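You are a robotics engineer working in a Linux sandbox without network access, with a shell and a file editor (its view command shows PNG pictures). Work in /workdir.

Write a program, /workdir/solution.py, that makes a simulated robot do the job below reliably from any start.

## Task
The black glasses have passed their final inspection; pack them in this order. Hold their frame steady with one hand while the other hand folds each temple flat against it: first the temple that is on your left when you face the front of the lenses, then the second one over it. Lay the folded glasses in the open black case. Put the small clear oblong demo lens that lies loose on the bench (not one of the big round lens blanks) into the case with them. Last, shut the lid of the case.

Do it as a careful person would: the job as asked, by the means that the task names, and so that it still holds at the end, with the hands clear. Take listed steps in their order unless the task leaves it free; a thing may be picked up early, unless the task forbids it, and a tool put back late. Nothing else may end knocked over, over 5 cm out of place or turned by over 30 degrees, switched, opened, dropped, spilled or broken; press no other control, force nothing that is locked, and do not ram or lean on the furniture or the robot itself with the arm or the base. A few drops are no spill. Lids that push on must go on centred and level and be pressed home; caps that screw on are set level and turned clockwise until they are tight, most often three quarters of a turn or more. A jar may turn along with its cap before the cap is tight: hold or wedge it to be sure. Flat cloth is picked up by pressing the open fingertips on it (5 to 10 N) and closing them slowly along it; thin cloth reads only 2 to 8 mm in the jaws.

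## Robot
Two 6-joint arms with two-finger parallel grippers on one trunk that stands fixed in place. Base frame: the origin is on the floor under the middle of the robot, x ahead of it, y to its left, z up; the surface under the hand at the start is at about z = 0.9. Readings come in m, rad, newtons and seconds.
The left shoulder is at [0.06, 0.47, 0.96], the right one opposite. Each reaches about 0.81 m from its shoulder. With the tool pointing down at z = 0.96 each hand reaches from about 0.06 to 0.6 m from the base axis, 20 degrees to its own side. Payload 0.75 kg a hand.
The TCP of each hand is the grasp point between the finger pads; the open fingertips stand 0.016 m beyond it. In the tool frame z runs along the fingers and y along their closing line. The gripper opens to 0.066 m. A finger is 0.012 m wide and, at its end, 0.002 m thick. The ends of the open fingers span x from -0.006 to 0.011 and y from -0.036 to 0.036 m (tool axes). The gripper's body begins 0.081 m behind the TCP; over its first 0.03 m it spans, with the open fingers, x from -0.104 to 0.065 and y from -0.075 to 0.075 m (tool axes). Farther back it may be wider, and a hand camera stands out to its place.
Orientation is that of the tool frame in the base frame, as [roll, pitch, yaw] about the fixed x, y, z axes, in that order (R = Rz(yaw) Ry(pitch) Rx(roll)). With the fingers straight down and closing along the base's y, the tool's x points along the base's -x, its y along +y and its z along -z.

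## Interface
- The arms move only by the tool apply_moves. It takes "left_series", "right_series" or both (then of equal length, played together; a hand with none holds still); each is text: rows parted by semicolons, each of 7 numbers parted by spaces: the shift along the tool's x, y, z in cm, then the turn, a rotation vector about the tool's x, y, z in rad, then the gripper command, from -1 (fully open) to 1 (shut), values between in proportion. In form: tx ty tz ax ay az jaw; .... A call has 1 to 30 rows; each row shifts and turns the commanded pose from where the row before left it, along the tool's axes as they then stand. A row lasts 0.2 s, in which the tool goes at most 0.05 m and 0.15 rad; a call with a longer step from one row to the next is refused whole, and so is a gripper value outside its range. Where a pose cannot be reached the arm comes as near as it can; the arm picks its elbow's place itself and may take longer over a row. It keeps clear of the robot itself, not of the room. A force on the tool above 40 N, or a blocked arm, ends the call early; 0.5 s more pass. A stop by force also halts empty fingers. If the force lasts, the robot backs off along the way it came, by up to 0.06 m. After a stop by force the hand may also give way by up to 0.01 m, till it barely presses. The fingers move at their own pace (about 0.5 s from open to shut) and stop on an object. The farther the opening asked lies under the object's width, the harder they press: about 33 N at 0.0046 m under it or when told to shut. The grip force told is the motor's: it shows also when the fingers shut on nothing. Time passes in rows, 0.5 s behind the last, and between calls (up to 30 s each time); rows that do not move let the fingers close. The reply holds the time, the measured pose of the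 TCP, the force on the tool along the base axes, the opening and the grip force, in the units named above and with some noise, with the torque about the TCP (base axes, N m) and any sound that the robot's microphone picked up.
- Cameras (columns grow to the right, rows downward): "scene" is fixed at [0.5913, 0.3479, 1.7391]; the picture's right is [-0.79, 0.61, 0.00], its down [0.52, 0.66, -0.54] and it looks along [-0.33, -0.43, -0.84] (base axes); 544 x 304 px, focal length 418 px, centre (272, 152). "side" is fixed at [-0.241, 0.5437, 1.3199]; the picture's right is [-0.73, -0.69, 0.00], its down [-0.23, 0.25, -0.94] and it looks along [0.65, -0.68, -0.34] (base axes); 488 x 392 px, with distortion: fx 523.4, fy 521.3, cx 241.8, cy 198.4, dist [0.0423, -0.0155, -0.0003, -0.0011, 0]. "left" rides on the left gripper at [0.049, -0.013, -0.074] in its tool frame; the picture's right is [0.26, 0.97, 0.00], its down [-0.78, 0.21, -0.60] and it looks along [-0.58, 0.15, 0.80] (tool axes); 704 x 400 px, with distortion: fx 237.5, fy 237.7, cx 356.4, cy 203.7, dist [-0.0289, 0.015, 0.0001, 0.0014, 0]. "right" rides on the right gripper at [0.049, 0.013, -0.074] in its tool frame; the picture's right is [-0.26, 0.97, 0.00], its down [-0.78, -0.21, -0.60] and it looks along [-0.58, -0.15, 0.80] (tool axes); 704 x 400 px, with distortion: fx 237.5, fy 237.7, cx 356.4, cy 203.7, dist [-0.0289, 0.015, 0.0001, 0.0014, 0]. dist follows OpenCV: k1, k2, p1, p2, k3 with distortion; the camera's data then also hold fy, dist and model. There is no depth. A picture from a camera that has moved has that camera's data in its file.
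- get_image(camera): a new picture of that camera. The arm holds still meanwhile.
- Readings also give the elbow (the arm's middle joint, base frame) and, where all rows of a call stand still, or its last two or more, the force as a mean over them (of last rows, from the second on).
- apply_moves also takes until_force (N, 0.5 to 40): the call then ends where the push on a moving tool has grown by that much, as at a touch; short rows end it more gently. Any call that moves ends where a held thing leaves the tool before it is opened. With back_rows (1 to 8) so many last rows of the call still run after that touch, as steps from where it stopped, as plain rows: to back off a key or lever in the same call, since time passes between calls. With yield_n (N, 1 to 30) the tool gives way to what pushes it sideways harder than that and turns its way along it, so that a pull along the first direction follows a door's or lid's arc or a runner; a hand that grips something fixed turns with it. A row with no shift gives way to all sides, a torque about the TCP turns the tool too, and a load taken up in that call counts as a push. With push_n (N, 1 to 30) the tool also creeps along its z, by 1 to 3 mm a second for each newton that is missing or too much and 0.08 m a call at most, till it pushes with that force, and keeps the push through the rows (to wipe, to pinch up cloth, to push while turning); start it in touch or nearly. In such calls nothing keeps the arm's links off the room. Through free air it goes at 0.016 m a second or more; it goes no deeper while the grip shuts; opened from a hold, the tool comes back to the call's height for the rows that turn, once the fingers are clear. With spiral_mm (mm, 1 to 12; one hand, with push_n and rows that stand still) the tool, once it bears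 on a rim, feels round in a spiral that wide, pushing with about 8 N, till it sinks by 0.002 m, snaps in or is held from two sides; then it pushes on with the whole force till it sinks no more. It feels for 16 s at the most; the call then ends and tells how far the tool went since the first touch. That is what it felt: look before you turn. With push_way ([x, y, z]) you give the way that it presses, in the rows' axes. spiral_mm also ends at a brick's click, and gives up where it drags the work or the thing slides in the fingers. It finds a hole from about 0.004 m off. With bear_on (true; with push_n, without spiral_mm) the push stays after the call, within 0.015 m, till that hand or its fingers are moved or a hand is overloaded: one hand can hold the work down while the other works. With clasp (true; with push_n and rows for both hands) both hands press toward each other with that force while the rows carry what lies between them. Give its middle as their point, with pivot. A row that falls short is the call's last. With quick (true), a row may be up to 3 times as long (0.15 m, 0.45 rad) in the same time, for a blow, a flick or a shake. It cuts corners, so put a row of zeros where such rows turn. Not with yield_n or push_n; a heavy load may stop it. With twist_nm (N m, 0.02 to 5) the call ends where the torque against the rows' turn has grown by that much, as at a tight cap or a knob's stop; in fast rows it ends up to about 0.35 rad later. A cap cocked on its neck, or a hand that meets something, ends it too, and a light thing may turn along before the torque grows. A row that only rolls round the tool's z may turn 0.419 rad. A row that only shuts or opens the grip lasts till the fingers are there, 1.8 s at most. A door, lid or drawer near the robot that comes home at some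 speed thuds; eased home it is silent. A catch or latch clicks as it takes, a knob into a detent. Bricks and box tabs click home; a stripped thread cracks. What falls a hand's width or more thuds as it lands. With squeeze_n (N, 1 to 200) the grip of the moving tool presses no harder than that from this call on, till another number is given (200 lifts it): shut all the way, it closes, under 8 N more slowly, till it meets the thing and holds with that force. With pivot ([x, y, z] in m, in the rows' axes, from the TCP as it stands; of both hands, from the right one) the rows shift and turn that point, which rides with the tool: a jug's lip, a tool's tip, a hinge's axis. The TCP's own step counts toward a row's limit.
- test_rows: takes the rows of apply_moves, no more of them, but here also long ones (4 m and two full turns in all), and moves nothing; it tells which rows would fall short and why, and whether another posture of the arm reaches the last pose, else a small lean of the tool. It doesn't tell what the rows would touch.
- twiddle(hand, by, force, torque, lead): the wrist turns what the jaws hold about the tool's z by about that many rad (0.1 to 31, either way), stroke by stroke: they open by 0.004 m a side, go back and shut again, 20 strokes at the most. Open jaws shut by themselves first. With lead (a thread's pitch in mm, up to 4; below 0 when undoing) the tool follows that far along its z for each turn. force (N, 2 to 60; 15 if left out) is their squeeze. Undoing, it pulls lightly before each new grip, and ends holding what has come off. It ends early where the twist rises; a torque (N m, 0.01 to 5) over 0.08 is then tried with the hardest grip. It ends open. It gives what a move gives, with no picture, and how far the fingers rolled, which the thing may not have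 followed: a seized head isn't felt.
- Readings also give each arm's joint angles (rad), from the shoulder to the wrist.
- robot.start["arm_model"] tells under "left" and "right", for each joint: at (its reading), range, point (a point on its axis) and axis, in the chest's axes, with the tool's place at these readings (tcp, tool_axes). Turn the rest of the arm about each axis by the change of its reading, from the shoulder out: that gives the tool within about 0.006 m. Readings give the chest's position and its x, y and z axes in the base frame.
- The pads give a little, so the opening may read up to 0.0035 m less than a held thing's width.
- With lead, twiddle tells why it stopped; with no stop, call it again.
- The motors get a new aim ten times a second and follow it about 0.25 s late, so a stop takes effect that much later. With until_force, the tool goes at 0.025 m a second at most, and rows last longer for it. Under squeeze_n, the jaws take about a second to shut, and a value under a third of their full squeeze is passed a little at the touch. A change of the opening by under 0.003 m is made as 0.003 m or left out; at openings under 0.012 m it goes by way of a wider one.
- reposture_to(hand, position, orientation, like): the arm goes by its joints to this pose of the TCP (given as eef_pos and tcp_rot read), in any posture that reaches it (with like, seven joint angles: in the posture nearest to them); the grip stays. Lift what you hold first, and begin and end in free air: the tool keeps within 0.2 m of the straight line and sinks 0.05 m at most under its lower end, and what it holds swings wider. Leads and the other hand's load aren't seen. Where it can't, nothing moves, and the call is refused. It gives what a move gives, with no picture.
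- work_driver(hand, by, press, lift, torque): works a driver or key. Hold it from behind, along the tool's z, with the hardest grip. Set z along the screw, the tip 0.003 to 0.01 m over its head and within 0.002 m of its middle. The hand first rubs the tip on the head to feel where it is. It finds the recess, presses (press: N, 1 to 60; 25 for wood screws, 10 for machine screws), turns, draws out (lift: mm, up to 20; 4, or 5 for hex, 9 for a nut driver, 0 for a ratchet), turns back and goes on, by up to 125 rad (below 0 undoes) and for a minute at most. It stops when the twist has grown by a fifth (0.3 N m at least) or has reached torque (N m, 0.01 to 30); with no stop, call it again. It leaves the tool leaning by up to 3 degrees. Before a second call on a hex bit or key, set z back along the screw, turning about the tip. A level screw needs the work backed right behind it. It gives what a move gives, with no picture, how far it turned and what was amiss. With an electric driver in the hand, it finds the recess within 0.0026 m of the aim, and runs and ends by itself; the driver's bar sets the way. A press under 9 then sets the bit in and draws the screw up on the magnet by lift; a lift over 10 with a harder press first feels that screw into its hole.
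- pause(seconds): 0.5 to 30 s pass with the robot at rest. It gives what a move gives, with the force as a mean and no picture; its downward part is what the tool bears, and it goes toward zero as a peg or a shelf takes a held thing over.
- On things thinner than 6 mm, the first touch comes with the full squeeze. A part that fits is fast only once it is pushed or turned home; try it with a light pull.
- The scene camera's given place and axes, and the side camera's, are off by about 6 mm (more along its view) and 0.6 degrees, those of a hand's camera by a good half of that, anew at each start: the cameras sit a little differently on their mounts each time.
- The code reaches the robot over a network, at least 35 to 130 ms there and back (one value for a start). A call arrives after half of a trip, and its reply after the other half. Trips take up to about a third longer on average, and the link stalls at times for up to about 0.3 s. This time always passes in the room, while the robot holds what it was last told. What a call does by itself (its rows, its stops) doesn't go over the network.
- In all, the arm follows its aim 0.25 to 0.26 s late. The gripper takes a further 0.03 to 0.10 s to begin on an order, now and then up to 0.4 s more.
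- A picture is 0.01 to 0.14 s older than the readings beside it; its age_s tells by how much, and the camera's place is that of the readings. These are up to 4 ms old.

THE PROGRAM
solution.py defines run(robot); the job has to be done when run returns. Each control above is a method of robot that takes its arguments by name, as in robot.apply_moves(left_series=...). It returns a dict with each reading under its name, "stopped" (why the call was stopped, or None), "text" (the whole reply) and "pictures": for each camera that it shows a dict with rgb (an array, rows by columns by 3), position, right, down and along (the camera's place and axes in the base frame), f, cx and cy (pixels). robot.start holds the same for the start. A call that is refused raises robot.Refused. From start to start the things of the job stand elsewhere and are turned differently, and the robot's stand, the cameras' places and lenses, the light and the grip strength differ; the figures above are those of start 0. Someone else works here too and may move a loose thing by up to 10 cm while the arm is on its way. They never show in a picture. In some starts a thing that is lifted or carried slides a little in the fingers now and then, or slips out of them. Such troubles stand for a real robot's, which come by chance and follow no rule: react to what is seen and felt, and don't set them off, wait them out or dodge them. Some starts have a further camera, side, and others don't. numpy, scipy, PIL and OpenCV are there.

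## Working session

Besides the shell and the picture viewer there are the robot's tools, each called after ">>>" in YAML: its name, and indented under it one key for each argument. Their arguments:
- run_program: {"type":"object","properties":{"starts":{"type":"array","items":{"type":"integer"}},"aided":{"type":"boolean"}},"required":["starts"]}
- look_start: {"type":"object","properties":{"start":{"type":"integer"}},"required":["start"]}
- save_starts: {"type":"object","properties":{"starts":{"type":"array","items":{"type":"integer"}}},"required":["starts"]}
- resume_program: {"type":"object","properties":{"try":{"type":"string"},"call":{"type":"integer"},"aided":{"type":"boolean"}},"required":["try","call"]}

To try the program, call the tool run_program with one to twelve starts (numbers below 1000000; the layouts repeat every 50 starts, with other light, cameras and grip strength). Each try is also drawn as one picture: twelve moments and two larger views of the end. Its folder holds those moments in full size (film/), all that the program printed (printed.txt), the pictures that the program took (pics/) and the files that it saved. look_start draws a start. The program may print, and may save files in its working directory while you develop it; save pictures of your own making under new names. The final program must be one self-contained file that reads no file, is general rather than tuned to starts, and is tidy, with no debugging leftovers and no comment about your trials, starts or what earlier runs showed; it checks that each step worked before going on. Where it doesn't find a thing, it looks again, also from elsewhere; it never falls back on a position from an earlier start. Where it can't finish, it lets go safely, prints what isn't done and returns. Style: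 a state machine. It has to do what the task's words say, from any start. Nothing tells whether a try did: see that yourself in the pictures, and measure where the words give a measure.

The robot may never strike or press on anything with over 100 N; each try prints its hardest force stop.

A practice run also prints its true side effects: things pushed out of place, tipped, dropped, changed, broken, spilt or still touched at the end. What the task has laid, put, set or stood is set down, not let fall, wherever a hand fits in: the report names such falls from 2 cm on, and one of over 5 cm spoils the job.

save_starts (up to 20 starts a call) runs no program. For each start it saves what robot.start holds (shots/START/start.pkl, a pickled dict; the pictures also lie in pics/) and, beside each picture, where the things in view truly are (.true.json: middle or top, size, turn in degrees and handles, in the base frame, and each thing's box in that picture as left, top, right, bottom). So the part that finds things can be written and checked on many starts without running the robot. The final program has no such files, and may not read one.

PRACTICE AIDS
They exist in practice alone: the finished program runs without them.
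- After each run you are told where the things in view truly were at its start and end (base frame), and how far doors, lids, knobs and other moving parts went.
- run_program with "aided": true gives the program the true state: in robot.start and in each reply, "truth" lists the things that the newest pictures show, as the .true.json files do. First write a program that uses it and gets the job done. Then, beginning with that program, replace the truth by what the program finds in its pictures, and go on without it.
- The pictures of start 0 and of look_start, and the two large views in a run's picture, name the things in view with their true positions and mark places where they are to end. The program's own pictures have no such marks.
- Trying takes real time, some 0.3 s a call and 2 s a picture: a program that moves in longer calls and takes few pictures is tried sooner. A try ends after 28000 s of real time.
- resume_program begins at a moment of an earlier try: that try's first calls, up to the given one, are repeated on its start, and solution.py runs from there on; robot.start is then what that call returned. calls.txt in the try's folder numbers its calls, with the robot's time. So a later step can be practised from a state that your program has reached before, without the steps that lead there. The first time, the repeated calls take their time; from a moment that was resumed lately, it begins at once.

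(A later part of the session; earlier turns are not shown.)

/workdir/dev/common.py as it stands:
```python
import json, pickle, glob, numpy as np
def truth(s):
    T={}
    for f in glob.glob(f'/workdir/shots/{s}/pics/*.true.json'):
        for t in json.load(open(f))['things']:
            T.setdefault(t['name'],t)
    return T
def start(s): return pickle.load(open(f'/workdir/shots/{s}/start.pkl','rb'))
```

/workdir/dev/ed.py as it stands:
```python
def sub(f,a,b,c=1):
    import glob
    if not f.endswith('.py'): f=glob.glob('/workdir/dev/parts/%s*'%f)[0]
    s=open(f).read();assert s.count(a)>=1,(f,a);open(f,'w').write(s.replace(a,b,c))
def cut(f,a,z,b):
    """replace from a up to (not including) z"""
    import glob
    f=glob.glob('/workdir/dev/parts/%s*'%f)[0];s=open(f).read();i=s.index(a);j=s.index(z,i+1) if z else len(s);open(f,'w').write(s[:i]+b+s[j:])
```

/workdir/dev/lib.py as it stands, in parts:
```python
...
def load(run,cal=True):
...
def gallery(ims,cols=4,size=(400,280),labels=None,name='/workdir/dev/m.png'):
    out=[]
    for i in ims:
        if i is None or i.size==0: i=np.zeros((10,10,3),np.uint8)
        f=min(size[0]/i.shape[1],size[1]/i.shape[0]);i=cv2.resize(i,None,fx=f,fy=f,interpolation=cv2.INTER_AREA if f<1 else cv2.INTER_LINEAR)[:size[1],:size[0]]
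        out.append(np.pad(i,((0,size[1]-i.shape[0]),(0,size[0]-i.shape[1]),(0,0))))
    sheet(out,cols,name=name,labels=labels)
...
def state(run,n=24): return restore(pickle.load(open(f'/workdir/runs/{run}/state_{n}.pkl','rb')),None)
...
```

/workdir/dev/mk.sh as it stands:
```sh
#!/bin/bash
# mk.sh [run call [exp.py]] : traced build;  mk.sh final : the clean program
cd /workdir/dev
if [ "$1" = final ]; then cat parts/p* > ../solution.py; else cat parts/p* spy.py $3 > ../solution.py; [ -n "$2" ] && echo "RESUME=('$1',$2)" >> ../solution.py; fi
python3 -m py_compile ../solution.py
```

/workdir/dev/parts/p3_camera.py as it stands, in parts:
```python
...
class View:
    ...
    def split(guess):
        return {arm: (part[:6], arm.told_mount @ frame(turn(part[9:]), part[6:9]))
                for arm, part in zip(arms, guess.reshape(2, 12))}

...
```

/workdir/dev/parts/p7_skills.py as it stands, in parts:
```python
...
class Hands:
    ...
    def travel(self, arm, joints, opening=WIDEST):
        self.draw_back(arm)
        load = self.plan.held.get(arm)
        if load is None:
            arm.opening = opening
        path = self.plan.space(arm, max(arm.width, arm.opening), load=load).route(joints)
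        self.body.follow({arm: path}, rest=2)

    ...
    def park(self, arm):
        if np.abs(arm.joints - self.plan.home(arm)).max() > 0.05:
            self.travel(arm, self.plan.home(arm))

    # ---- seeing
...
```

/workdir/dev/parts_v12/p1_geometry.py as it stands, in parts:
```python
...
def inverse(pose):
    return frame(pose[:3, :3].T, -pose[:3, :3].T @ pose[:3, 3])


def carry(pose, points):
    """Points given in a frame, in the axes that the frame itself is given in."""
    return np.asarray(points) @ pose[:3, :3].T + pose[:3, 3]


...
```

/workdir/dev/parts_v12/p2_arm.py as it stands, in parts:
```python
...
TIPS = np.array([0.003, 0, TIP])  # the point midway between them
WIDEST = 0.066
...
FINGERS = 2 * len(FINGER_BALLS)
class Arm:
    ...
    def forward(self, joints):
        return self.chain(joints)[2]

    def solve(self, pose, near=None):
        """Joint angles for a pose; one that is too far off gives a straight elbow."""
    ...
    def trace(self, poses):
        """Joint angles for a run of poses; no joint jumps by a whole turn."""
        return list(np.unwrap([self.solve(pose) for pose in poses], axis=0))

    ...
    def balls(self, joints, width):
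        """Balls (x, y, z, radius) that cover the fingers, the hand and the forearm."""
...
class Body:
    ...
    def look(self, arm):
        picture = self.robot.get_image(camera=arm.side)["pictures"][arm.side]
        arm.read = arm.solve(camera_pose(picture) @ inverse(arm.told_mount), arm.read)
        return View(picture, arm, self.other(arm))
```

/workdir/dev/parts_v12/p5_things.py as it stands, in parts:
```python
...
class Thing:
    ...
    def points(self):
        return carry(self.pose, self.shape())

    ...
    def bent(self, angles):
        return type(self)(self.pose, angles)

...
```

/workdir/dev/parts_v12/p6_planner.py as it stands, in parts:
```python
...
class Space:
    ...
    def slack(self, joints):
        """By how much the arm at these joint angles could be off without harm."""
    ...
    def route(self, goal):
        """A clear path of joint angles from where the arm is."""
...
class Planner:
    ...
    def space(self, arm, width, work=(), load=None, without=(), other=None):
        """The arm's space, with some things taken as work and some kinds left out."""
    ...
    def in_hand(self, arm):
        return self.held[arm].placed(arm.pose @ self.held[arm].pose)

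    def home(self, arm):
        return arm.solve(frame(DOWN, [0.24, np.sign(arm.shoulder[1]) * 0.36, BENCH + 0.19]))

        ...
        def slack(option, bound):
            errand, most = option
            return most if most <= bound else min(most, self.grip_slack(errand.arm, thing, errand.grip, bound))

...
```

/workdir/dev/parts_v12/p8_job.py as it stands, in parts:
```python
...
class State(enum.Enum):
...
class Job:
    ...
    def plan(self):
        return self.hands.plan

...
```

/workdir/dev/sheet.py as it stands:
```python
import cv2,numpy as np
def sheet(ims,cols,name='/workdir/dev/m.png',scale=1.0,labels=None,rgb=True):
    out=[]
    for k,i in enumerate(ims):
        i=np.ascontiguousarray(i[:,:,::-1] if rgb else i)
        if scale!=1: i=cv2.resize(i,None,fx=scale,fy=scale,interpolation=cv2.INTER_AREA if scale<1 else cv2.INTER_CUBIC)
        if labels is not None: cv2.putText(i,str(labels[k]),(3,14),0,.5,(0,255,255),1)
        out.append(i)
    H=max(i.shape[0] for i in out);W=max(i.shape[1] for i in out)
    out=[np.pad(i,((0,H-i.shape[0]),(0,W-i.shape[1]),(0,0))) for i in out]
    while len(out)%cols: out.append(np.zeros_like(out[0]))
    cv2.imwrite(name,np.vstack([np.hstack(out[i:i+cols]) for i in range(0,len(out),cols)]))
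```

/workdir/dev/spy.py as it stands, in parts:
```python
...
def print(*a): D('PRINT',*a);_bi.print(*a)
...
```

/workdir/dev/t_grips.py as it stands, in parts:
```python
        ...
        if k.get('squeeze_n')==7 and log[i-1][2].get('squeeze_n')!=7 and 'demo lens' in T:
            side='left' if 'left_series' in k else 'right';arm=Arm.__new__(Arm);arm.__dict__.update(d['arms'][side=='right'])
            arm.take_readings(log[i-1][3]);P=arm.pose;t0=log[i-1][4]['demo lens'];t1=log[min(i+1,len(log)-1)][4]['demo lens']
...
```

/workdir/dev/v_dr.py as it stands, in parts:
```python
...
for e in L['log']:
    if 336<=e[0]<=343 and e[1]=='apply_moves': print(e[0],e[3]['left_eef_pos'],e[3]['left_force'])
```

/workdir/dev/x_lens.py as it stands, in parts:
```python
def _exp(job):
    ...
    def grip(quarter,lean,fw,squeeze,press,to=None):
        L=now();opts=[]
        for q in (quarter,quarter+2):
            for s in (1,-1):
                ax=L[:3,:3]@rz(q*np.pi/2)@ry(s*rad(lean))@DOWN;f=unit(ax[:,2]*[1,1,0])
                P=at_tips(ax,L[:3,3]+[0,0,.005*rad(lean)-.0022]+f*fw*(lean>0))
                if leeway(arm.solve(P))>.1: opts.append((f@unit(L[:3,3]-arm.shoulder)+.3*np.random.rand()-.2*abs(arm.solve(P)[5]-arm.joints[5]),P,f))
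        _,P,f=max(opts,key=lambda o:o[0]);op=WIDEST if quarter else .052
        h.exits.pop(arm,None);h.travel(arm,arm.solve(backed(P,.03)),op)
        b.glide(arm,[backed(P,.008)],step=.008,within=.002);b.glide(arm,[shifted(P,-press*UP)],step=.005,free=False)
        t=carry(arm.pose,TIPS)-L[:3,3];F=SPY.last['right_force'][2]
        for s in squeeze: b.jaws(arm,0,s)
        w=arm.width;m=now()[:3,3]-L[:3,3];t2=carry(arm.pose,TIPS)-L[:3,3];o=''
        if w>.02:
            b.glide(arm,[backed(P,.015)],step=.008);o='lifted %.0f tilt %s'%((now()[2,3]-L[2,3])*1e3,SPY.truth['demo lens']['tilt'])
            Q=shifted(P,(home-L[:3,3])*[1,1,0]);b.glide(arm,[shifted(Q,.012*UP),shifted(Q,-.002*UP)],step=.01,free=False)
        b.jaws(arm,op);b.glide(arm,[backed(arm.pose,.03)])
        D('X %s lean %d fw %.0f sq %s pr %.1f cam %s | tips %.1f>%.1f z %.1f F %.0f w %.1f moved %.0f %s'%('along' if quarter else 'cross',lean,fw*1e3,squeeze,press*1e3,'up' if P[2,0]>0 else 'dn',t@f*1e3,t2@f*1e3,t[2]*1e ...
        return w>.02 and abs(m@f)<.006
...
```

```bash
cd /workdir/dev; sed -n 171,257p parts/p2_arm.py; cat > t_q.py <<'EOF'
from lib import *
L,b,V=load('053_start4010')
for n,name,k,r,t in L['log']:
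    if 54<=n<=60 and name!='get_image':
        print(n,name,{a:(len(v.split(';')) if isinstance(v,str) else v) for a,v in k.items()},'L',r['left_eef_pos'],r['left_force'],'R',r['right_eef_pos'],r['right_force'],np.round(r['left_joint angles'],2))
        if n==57: print(k['left_series'].replace(';','\n'));print(r['text'][:600])
EOF
python3 t_q.py
```

```text
class Body:
    """The robot: moves its arms and takes pictures."""

    def __init__(self, robot):
        self.robot = robot
        self.left, self.right = Arm("left", robot.start), Arm("right", robot.start)
        self.arms = (self.left, self.right)
        self.clicked = False  # whether a catch has been heard

    def other(self, arm):
        return self.right if arm is self.left else self.left

    def send(self, aims, rest=0, **options):
        """Lead each arm's command through its list of aims, and then hold still for some rows."""
        steps = {arm: [] for arm in aims}
        for arm, targets in aims.items():
            for a, b in zip([arm.aim] + targets, targets):
                steps[arm] += arm.swing(a, b, 0.046, 0.14)
        count = max(len(row) for row in steps.values()) + rest
        for first in range(0, count, 30):
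            numbers = range(first, min(count, first + 30))
            series = {arm.side + "_series": ";".join(arm.row(row[min(k, len(row) - 1)]) for k in numbers)
                      for arm, row in steps.items()}
            reply = self.robot.apply_moves(**series, **options)
            self.clicked |= "heard: click" in reply["text"]
            for arm in self.arms:
                arm.take_readings(reply)
            if reply["stopped"] or any(np.abs(arm.aim - arm.read).max() > 0.12 for arm in aims):
                for arm in aims:
                    arm.aim_here()
                raise Setback(f"a move was cut short: {reply['stopped']}")

    def follow(self, paths, free=True, rest=1):
        """Move arms along paths of true joint angles; free tells that they end in free air."""
        self.send({arm: arm.aims_for(path) for arm, path in paths.items()}, rest)
        if free:
            for arm in paths:
                arm.learn_lag()

    def settle(self, arm, joints, within):
        """Work off what friction has left between the hand and where it should be, unless it touches first."""
        goal = arm.forward(joints)
        before = None
        for _ in range(5):
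            distance, angle = apart(arm.pose, goal)
            if distance + 0.02 * angle < within:
                break
            if distance > 0.009 and before is not None:
                raise Setback(f"the {arm.side} hand is held up")
            if arm.strain > 0.009:
                return
            error = joints - arm.joints
            off = np.abs(error) * [0.5, 0.5, 0.35, 0.2, 0.2, 0.03] > 0.3 * within
            back = off & (np.sign(error) != arm.sense)
            stuck = np.zeros(6) if before is None else np.abs(arm.read - before) < 0.2 * np.abs(error)
            slack = np.sign(error) * arm.friction(joints) * np.where(back, 1.7, 0.15 * stuck)
            arm.sense = np.where(off, np.sign(error), arm.sense)
            before = arm.read
            self.send({arm: [arm.aim + off * (error + slack)]}, rest=1)
        arm.learn_lag()

    def glide(self, arm, poses, step=0.02, within=None, free=True):
        """Take the tool through poses in straight lines."""
        way = []
        for a, b in zip([arm.pose] + poses, poses):
            way += straight(a, b, step, 5 * step)
        path = arm.trace([arm.pose] + way)[1:]
        if min(leeway(joints) for joints in path) < -0.09:
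            raise Setback(f"the {arm.side} arm cannot go that way")
        self.follow({arm: path}, free)
        if within:
            self.settle(arm, path[-1], within)

    def jaws(self, arm, opening, squeeze=200):
        """Open or shut the fingers and wait till they stand."""
        arm.opening = min(opening, WIDEST)
        for _ in range(4):
            before = arm.width
            with contextlib.suppress(Setback):  # a fingertip that catches on the bench stops the call
                self.send({arm: [arm.aim]}, rest=1, squeeze_n=squeeze)
                if min(abs(arm.width - before), abs(arm.width - arm.opening)) < 0.001:
                    break

    def look(self, arm):
        picture = self.robot.get_image(camera=arm.side)["pictures"][arm.side]
        arm.read = arm.solve(camera_pose(picture) @ inverse(arm.told_mount), arm.read)
        return View(picture, arm, self.other(arm))
54 apply_moves {'left_series': 5} L [0.3242, 0.0405, 1.0573] [6.6, -12.5, -0.7] R [0.3112, -0.0517, 1.0399] [-2.6, -2.4, 0.4] [ 1.18  0.06  0.    1.73 -0.7   0.7  -2.52]
57 apply_moves {'left_series': 30} L [0.3215, 0.0695, 1.054] [-2.7, -0.6, -0.4] R [0.3064, -0.0415, 1.0452] [-2.9, -0.1, -2.7] [ 1.16  0.02  0.    1.75 -0.6   0.81 -2.17]
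-0.41282 -1.06718 -0.19138 0.01823 -0.02076 -0.09860 -1.00000
-0.33313 -1.08098 -0.18867 0.01926 -0.01945 -0.09860 -1.00000
-0.24790 -0.95478 -0.20937 0.01709 -0.01786 -0.09236 -1.00000
-0.18537 -0.95637 -0.20833 0.01782 -0.01682 -0.09230 -1.00000
-0.12417 -0.95392 -0.20723 0.01850 -0.01576 -0.09222 -1.00000
-0.06428 -0.94770 -0.20646 0.01910 -0.01468 -0.09214 -1.00000
-0.00617 -0.93786 -0.20561 0.01966 -0.01360 -0.09204 -1.00000
0.05019 -0.92468 -0.20504 0.02015 -0.01250 -0.09193 -1.00000
0.10442 -0.90834 -0.20439 0.02059 -0.01140 -0.09181 -1.00000
0.15659 -0.88911 -0.20397 0.02097 -0.01030 -0.09169 -1.00000
0.20636 -0.86722 -0.20344 0.02130 -0.00919 -0.09155 -1.00000
0.25384 -0.84290 -0.20311 0.02157 -0.00808 -0.09140 -1.00000
0.29877 -0.81640 -0.20265 0.02180 -0.00697 -0.09124 -1.00000
0.34127 -0.78792 -0.20235 0.02198 -0.00587 -0.09107 -1.00000
0.38117 -0.75773 -0.20189 0.02211 -0.00477 -0.09088 -1.00000
0.41857 -0.72599 -0.20156 0.02219 -0.00367 -0.09069 -1.00000
0.45338 -0.69296 -0.20105 0.02222 -0.00258 -0.09049 -1.00000
0.48572 -0.65879 -0.20062 0.02221 -0.00150 -0.09027 -1.00000
0.51553 -0.62369 -0.20000 0.02216 -0.00042 -0.09004 -1.00000
0.54295 -0.58779 -0.19942 0.02205 0.00065 -0.08981 -1.00000
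0.56795 -0.55130 -0.19863 0.02191 0.00171 -0.08956 -1.00000
0.59067 -0.51430 -0.19785 0.02172 0.00275 -0.08930 -1.00000
0.61111 -0.47695 -0.19683 0.02149 0.00379 -0.08903 -1.00000
0.62942 -0.43934 -0.19579 0.02121 0.00482 -0.08876 -1.00000
0.64560 -0.40160 -0.19450 0.02089 0.00584 -0.08847 -1.00000
0.65979 -0.36377 -0.19315 0.02053 0.00684 -0.08817 -1.00000
0.67201 -0.32595 -0.19153 0.02012 0.00782 -0.08786 -1.00000
0.68238 -0.28819 -0.18982 0.01966 0.00879 -0.08754 -1.00000
0.69092 -0.25054 -0.18783 0.01917 0.00974 -0.08721 -1.00000
0.69773 -0.21304 -0.18572 0.01862 0.01067 -0.08687 -1.00000
time_s: 118.4
left_eef_pos: [0.3215, 0.0695, 1.054]
left_tcp_rot: [3.098, -0.761, -0.471]
left_force: [-2.7, -0.6, -0.4]
left_wrist_torque: [0.29, 0.02, 0.16]
left_gripper_width: 0.0651
left_grasp_force: 0.0
left_joint angles: [1.162, 0.021, 0.0, 1.752, -0.6, 0.806, -2.171]
left_elbow: [0.086, 0.409, 1.259]
right_eef_pos: [0.3064, -0.0415, 1.0452]
right_tcp_rot: [-2.497, 0.054, 0.363]
right_force: [-2.9, -0.1, -2.7]
right_wrist_torque: [0.1, -0.09, -0.32]
right_gripper_width: 0.0069
right_grasp_force: 33.2
right_joint angles: [0.822, 0.269, 0.0, 1.398, 0.625, 1.262, -2.796]
right_elbow: [0.153
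59 apply_moves {'left_series': 30} L [0.2899, 0.3175, 1.0786] [8.4, -9.1, 6.4] R [0.3074, -0.0429, 1.0448] [-0.6, 0.0, -0.4] [ 0.7  -0.36  0.    1.89 -0.15  1.48 -0.12]
60 apply_moves {'left_series': 8} L [0.2414, 0.361, 1.0881] [9.4, -7.0, 6.1] R [0.3073, -0.043, 1.0447] [-0.8, -0.5, -0.5] [ 0.56 -0.48  0.    1.94 -0.02  1.69  0.51]
```

```bash
cd /workdir/dev; sed -n 1,60p parts/p2_arm.py; ls ../runs/053_start4010/film | tr '\n' ' '; cat > t_q.py <<'EOF'
from lib import *
L,b,V=load('053_start4010');job=state('053_start4010',56);l,r=job.body.left,job.body.right;plan=job.plan
sp=plan.space(l,WIDEST);path=sp.route(plan.home(l))
ob=r.balls(r.joints,r.width);print('start slack',sp.slack(l.joints),len(ob),FINGERS)
for j in [l.joints]+path[:14]:
    B=l.balls(j,WIDEST);d=norm(B[:,None,:3]-ob[None,:,:3],axis=2)-B[:,None,3]-ob[None,:,3];i,k=np.unravel_index(d.argmin(),d.shape)
    print(l.forward(j)[:3,3].round(3),'slack %.3f gap %.3f'%(sp.slack(j),d.min()),i,carry(inverse(l.forward(j)),B[i,:3]).round(3),B[i,3],k,carry(inverse(r.pose),ob[k,:3]).round(3),ob[k,3])
gallery([v.rgb for v in V if v.n in(44,49,51,55,56,58)],3,(528,300),[str(v.n)+v.arm.side[0] for v in V if v.n in(44,49,51,55,56,58)])
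EOF
python3 t_q.py
```

```text
# ---------------------------------------------------------------- the arms

UPPER_ARM, UPPER_BEND, FOREARM, HAND = np.hypot(0.3, 0.06), np.arctan2(0.06, 0.3), 0.3, 0.2
TIP = 0.0163  # the fingertips stand this far beyond the TCP
TIPS = np.array([0.003, 0, TIP])  # the point midway between them
WIDEST = 0.066
# Joint ranges used here: inside the hard limits, and away from a straight elbow or wrist.
LOWEST = np.array([-2.9, -1.6, 0.66, -1.9, 0.33, -2.93])
HIGHEST = np.array([2.9, 1.15, 2.9, 1.9, 2.1, 2.93])
FINGER_BALLS = np.array([[0.002, 0.003, 0.009, 0.007], [0.001, 0.006, -0.002, 0.011],
                         [-0.001, 0.009, -0.017, 0.016], [-0.003, 0.012, -0.035, 0.022],
                         [-0.005, 0.015, -0.056, 0.030]])
BODY_BALLS = np.array(
    [[x, y, -0.091, 0.021] for x in (-0.019, 0.011) for y in np.linspace(-0.06, 0.06, 6)]
    + [[0.05, 0.013, -0.077, 0.014], [0.05, -0.013, -0.077, 0.014], [-0.045, 0, -0.108, 0.02],
       [-0.076, 0.008, -0.103, 0.029], [-0.076, -0.008, -0.103, 0.029]]
    + [[-0.005, 0, z, 0.035] for z in (-0.125, -0.15, -0.175, -0.2)])
FINGERS = 2 * len(FINGER_BALLS)


class Arm:
    """One arm: its kinematics, its calibration, and where it is and is aimed."""

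    def __init__(self, side, start):
        self.side = side
        model = start["arm_model"][side]
        self.shoulder = np.add(start["chest position"], model["point"][1])
        self.signs = np.array([-1.0, 1, 1, -1, 1, -1]) if side == "left" else np.ones(6)
        self.zero = np.zeros(6)  # what the true joint angles have over the read ones
        self.take_readings(start)
        self.aim_here()
        self.opening = WIDEST
        self.told_mount = inverse(self.forward(self.read)) @ camera_pose(start["pictures"][side])
        self.mount = self.told_mount

    def take_readings(self, reply):
        axes = Rotation.from_euler("xyz", reply[self.side + "_tcp_rot"]).as_matrix()
        self.read = self.solve(frame(axes, reply[self.side + "_eef_pos"]),
                               np.delete(reply[self.side + "_joint angles"], 2))
        self.width = reply[self.side + "_gripper_width"]
        self.upthrust = reply[self.side + "_force"][2]

    def aim_here(self):
        """Note that the command now lies where the arm is."""
        self.aim = self.read.copy()
        self.bias = -self.sag(self.joints)
        self.sense = np.zeros(6)  # the way that each joint last moved

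    @property
    def joints(self):
        return self.read + self.zero

    @property
    def pose(self):
        return self.forward(self.joints)

    def chain(self, joints):
        """The elbow's place, the wrist's place and the tool's pose."""
00_0s.png 01_21s.png 02_80s.png 03_102s.png 04_126s.png 05_172s.png 06_206s.png 07_259s.png 08_303s.png 09_355s.png 10_442s.png 11_516s.png start slack -0.014349889612711459 35 10
[0.327 0.043 1.052] slack -0.014 gap 0.039 0 [0.002 0.036 0.009] 0.007 5 [ 0.002 -0.006  0.009] 0.007
[0.335 0.061 1.055] slack -0.015 gap 0.053 1 [ 0.001  0.039 -0.002] 0.011 6 [ 0.001 -0.009 -0.002] 0.011
[0.341 0.08  1.057] slack -0.009 gap 0.068 2 [-0.001  0.042 -0.017] 0.016 7 [-0.001 -0.012 -0.017] 0.016
[0.346 0.099 1.059] slack 0.004 gap 0.082 4 [-0.005  0.048 -0.056] 0.03 8 [-0.003 -0.015 -0.035] 0.022
[0.35  0.118 1.06 ] slack 0.016 gap 0.093 4 [-0.005  0.048 -0.056] 0.03 16 [ 0.011 -0.06  -0.091] 0.021
[0.352 0.136 1.062] slack 0.004 gap 0.105 4 [-0.005  0.048 -0.056] 0.03 16 [ 0.011 -0.06  -0.091] 0.021
[0.353 0.154 1.063] slack -0.000 gap 0.120 4 [-0.005  0.048 -0.056] 0.03 16 [ 0.011 -0.06  -0.091] 0.021
[0.353 0.172 1.065] slack 0.007 gap 0.135 15 [-0.019  0.06  -0.091] 0.021 16 [ 0.011 -0.06  -0.091] 0.021
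[0.352 0.189 1.066] slack 0.024 gap 0.152 15 [-0.019  0.06  -0.091] 0.021 16 [ 0.011 -0.06  -0.091] 0.021
[0.349 0.206 1.067] slack 0.044 gap 0.164 25 [-0.076  0.008 -0.103] 0.029 16 [ 0.011 -0.06  -0.091] 0.021
[0.345 0.222 1.068] slack 0.066 gap 0.167 25 [-0.076  0.008 -0.103] 0.029 16 [ 0.011 -0.06  -0.091] 0.021
[0.341 0.237 1.07 ] slack 0.068 gap 0.174 25 [-0.076  0.008 -0.103] 0.029 16 [ 0.011 -0.06  -0.091] 0.021
[0.335 0.252 1.071] slack 0.071 gap 0.183 25 [-0.076  0.008 -0.103] 0.029 16 [ 0.011 -0.06  -0.091] 0.021
[0.328 0.266 1.072] slack 0.079 gap 0.195 25 [-0.076  0.008 -0.103] 0.029 16 [ 0.011 -0.06  -0.091] 0.021
[0.321 0.28  1.074] slack 0.090 gap 0.207 26 [-0.076 -0.008 -0.103] 0.029 16 [ 0.011 -0.06  -0.091] 0.021
```

View /workdir/dev/m.png

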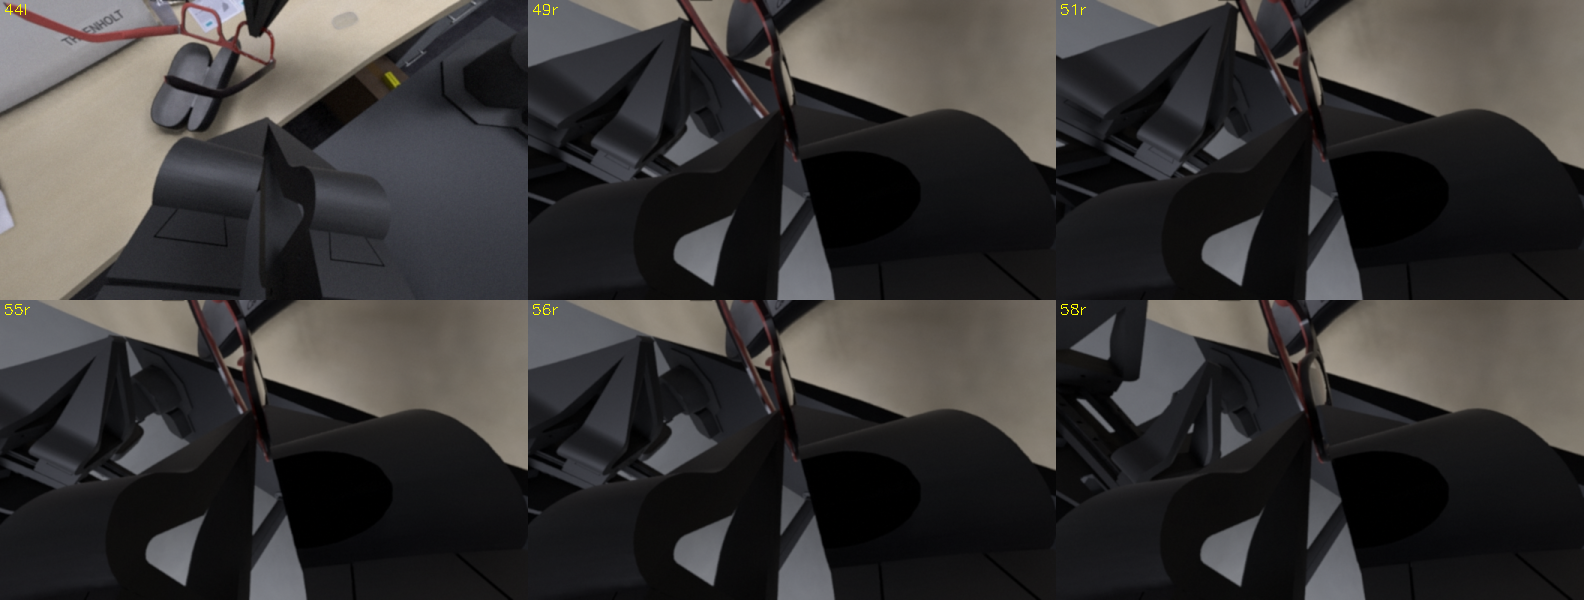

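```bash
cd /workdir/dev; cat > e_park.py <<'EOF'
from ed import *
sub('p7','''            self.travel(arm, self.plan.home(arm))
''','''            self.travel(arm, self.plan.home(arm), arm.opening)
''')
EOF
PYTHONPATH=. python3 e_park.py; cat > t_q.py <<'EOF'
from lib import *
import sys
job=state('053_start4010',56);l,r=job.body.left,job.body.right;plan=job.plan
sp=plan.space(l,0.0);path=sp.route(plan.home(l));print([round(sp.slack(j),3) for j in [l.joints]+path[:14]])
# at which states would opening the fingers at the start of a travel be tight?
import collections
C=collections.defaultdict(list)
for d in sorted(glob.glob('/workdir/runs/053_*/trace.txt')):
    run=d.split('/')[-2]
    for line in open(d):
        w=line.split()
        if len(w)>3 and w[2] in State.__members__ and int(w[0])>24:
            job=state(run,int(w[0]))
            for a in job.body.arms:
                if a in job.plan.held: continue
                j=a.solve(job.hands.exits[a]) if a in job.hands.exits else a.joints
                s0,s1=(job.plan.space(a,wd).slack(j) for wd in(a.width,WIDEST))
                if min(s0,s1)<0.002: C[w[2]].append('%.0f/%.0f'%(s0*1e3,s1*1e3))
for k,v in C.items(): print(k,v)
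EOF
python3 t_q.py
```

```text
[np.float64(-0.014), np.float64(-0.015), np.float64(-0.009), np.float64(0.004), np.float64(0.017), np.float64(0.018), np.float64(0.024), np.float64(0.029), np.float64(0.035), np.float64(0.049), np.float64(0.067), np.float64(0.068), np.float64(0.071), np.float64(0.079), np.float64(0.09)]
FOLD_SECOND ['8/-4', '8/-3', '9/-1', '8/-8', '8/-0', '14/2', '-15/-15', '10/-3']
RECOVER ['-14/-14', '-18/-18', '-15/-15']
FOLD_FIRST ['-14/-14', '-18/-18']
```

```bash
cd /workdir/dev; cat > t_q.py <<'EOF'
from lib import *
job=state('053_start4010',56);l,r=job.body.left,job.body.right;plan=job.plan
path=plan.space(l,WIDEST).route(plan.home(l));path=[l.joints]+[j for a,b in zip([l.joints]+path,path[:8]) for j in(a/2+b/2,b)]
G=plan.in_hand(r).bent(rad([89,.5]));P=G.points();name=lambda i:['rimL','rimR','bridge','templeL','templeR'][int(np.searchsorted([32,64,67,91],i,'right'))]+str(i)
for j in path:
    o=[]
    for w in(0,WIDEST):
        B=l.balls(j,w);d=norm(B[:,None,:3]-P[None],axis=2)-B[:,None,3];i,k=np.unravel_index(d.argmin(),d.shape);o.append('gap %.3f ball %d %s'%(d.min(),i,name(k)))
    print((carry(inverse(G.pose),carry(l.forward(j),TIPS))*1e3).round(),o)
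EOF
python3 t_q.py; python3 - <<'EOF'
import cv2,glob
print(sorted(glob.glob('/workdir/runs/053_start4010/pics/*'))[20:40])
EOF
```

```text
[ 18.  54. -20.] ['gap 0.019 ball 16 templeR114', 'gap 0.004 ball 9 templeR112']
[ 27.  60. -23.] ['gap 0.023 ball 16 templeR114', 'gap 0.005 ball 9 templeR113']
[ 35.  66. -27.] ['gap 0.022 ball 9 templeR112', 'gap 0.008 ball 7 templeR108']
[ 42.  73. -31.] ['gap 0.020 ball 9 templeR113', 'gap 0.014 ball 7 templeR108']
[ 49.  79. -35.] ['gap 0.019 ball 7 templeR108', 'gap 0.022 ball 23 templeR114']
[ 56.  86. -39.] ['gap 0.018 ball 7 templeR108', 'gap 0.021 ball 23 templeR114']
[ 63.  93. -43.] ['gap 0.019 ball 1 templeR107', 'gap 0.025 ball 22 templeR114']
[ 69.  99. -47.] ['gap 0.018 ball 2 templeR109', 'gap 0.023 ball 0 templeR105']
[ 74. 106. -52.] ['gap 0.017 ball 4 templeR114', 'gap 0.016 ball 1 templeR107']
[ 80. 113. -57.] ['gap 0.017 ball 4 templeR114', 'gap 0.009 ball 1 templeR107']
[ 85. 120. -61.] ['gap 0.018 ball 4 templeR114', 'gap 0.004 ball 2 templeR110']
[ 89. 127. -66.] ['gap 0.021 ball 4 templeR114', 'gap 0.000 ball 3 templeR113']
[ 94. 134. -71.] ['gap 0.026 ball 4 templeR114', 'gap -0.000 ball 4 templeR114']
[ 97. 142. -76.] ['gap 0.031 ball 4 templeR114', 'gap 0.003 ball 4 templeR114']
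[101. 149. -81.] ['gap 0.038 ball 4 templeR114', 'gap 0.009 ball 4 templeR114']
[104. 156. -86.] ['gap 0.041 ball 15 templeR114', 'gap 0.017 ball 4 templeR114']
[107. 163. -91.] ['gap 0.045 ball 15 templeR114', 'gap 0.026 ball 4 templeR114']
['/workdir/runs/053_start4010/pics/012_left.json', '/workdir/runs/053_start4010/pics/012_left.png', '/workdir/runs/053_start4010/pics/013_right.json', '/workdir/runs/053_start4010/pics/013_right.png', '/workdir/runs/053_start4010/pics/016_left.json', '/workdir/runs/053_start4010/pics/016_left.png', '/workdir/runs/053_start4010/pics/017_right.json', '/workdir/runs/053_start4010/pics/017_right.png', '/workdir/runs/053_start4010/pics/019_left.json', '/workdir/runs/053_start4010/pics/019_left.png', '/workdir/runs/053_start4010/pics/020_right.json', '/workdir/runs/053_start4010/pics/020_right.png', '/workdir/runs/053_start4010/pics/022_left.json', '/workdir/runs/053_start4010/pics/022_left.png', '/workdir/runs/053_start4010/pics/023_right.json', '/workdir/runs/053_start4010/pics/023_right.png', '/workdir/runs/053_start4010/pics/026_left.json', '/workdir/runs/053_start4010/pics/026_left.png', '/workdir/runs/053_start4010/pics/027_right.json', '/workdir/runs/053_start4010/pics/027_right.png']
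```

```bash
cd /workdir/dev; ./mk.sh 053_start4010 56; grep -n "^56\| 56 " ../runs/053_start4010/calls.txt | head -3; head -3 ../runs/053_start4010/calls.txt | cut -c1-150
```

```text
56:56 115.8 s get_image
1 3.4 s apply_moves
2 3.4 s get_image
3 3.5 s get_image
```

>>> resume_program:
  try: "053_start4010"
  call: 56

```text
start 4010: the program ran to its end; ended at 388 s after 151 calls; force stops 0; side effects: none; picture: runs/054_start4010/film.png
truly, at the start (base frame, m): glasses middle [0.449, -0.147, 0.918], turned 101.0 degrees; left temple middle [0.393, -0.229, 0.907], turned to 0.0 degrees (shut 0.0, open 89.0); right temple middle [0.366, -0.092, 0.907], turned to 0.0 degrees (shut 0.0, open 89.0); black glasses case top [0.407, 0.067, 0.903], turned 127.0 degrees; demo lens middle [0.345, -0.274, 0.902], turned -105.0 degrees; glasses case middle [0.406, 0.066, 0.915], turned 127.0 degrees; black case lid middle [0.345, 0.021, 0.946], turned to 138.0 degrees (shut 0.0, open 138.0); paper towel middle [0.467, 0.54, 0.902], its own corners [[0.383, 0.653, 0.904], [0.374, 0.435, 0.901], [0.551, 0.427, 0.9], [0.56, 0.646, 0.9]], 100% lying open; edger window middle [0.621, 0.547, 1.207], slid to -0.0 (shut 0.0, open 0.2); lens envelope middle [0.547, -0.17, 0.9], turned -92.0 degrees; lens envelope middle [0.548, -0.078, 0.9], turned -92.0 degrees; spray button middle [0.57, 0.014, 0.982], slid to -0.0 (shut 0.0, open 0.005); lid middle [0.656, -0.05, 1.037], turned -82.0 degrees; lens spray middle [0.57, 0.014, 0.938], turned -90.0 degrees; order card middle [0.541, -0.567, 1.148], turned -89.0 degrees; backing strip middle [0.634, -0.296, 0.9], turned -94.0 degrees
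truly, at the end (base frame, m): glasses middle [0.417, 0.074, 0.921], turned 126.0 degrees; left temple middle [0.409, 0.067, 0.91], turned to 89.0 degrees (shut 0.0, open 89.0); right temple middle [0.403, 0.068, 0.91], turned to 85.1 degrees (shut 0.0, open 89.0); black glasses case top [0.409, 0.068, 0.903], turned 126.0 degrees; demo lens middle [0.396, 0.057, 0.911], turned -52.0 degrees; glasses case middle [0.408, 0.067, 0.915], turned 126.0 degrees; black case lid middle [0.408, 0.067, 0.944], turned to 0.2 degrees (shut 0.0, open 138.0); paper towel middle [0.467, 0.54, 0.902], its own corners [[0.383, 0.653, 0.904], [0.374, 0.435, 0.901], [0.551, 0.427, 0.9], [0.56, 0.646, 0.9]], 100% lying open; lens cloth middle [0.362, -0.675, 0.901], its own corners [[0.35, -0.601, 0.903], [0.298, -0.715, 0.902], [0.373, -0.747, 0.903], [0.422, -0.634, 0.9]], 97% lying open; lens envelope middle [0.547, -0.17, 0.9], turned -92.0 degrees; edger window middle [0.621, 0.547, 1.207], slid to -0.0 (shut 0.0, open 0.2); used lens block middle [0.434, -0.705, 0.904], turned -90.0 degrees
truly, parts that move: left temple turns from 0 (shut) to 89 (open) degrees: 0 at the start, 0 to 89 on the way, 89 at the end; right temple turns from 0 (shut) to 89 (open) degrees: 0 at the start, 0 to 85.2 on the way, 85.1 at the end; black case lid turns from 0 (shut) to 138 (open) degrees: 138 at the start, 0.2 to 138 on the way, 0.2 at the end; edger window slides from 0 (shut) to 200 (open) mm: -0 at the start, -0 to -0 on the way, -0 at the end; spray button slides from 0 (shut) to 5 (open) mm: -0 at the start, -0 to -0 on the way, -0 at the end; pliers handle turns from 0 (shut) to 30 (open) degrees: 0 at the start, 0 to 0 on the way, 0 at the end
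FOLD_SECOND: the temple does not lie flat
The glasses and the lens are packed, and the case is shut.
```

```bash
cd /workdir/dev; rm -rf parts_v12; cp -r parts parts_v12; ./mk.sh
```

```text
(no output)
```

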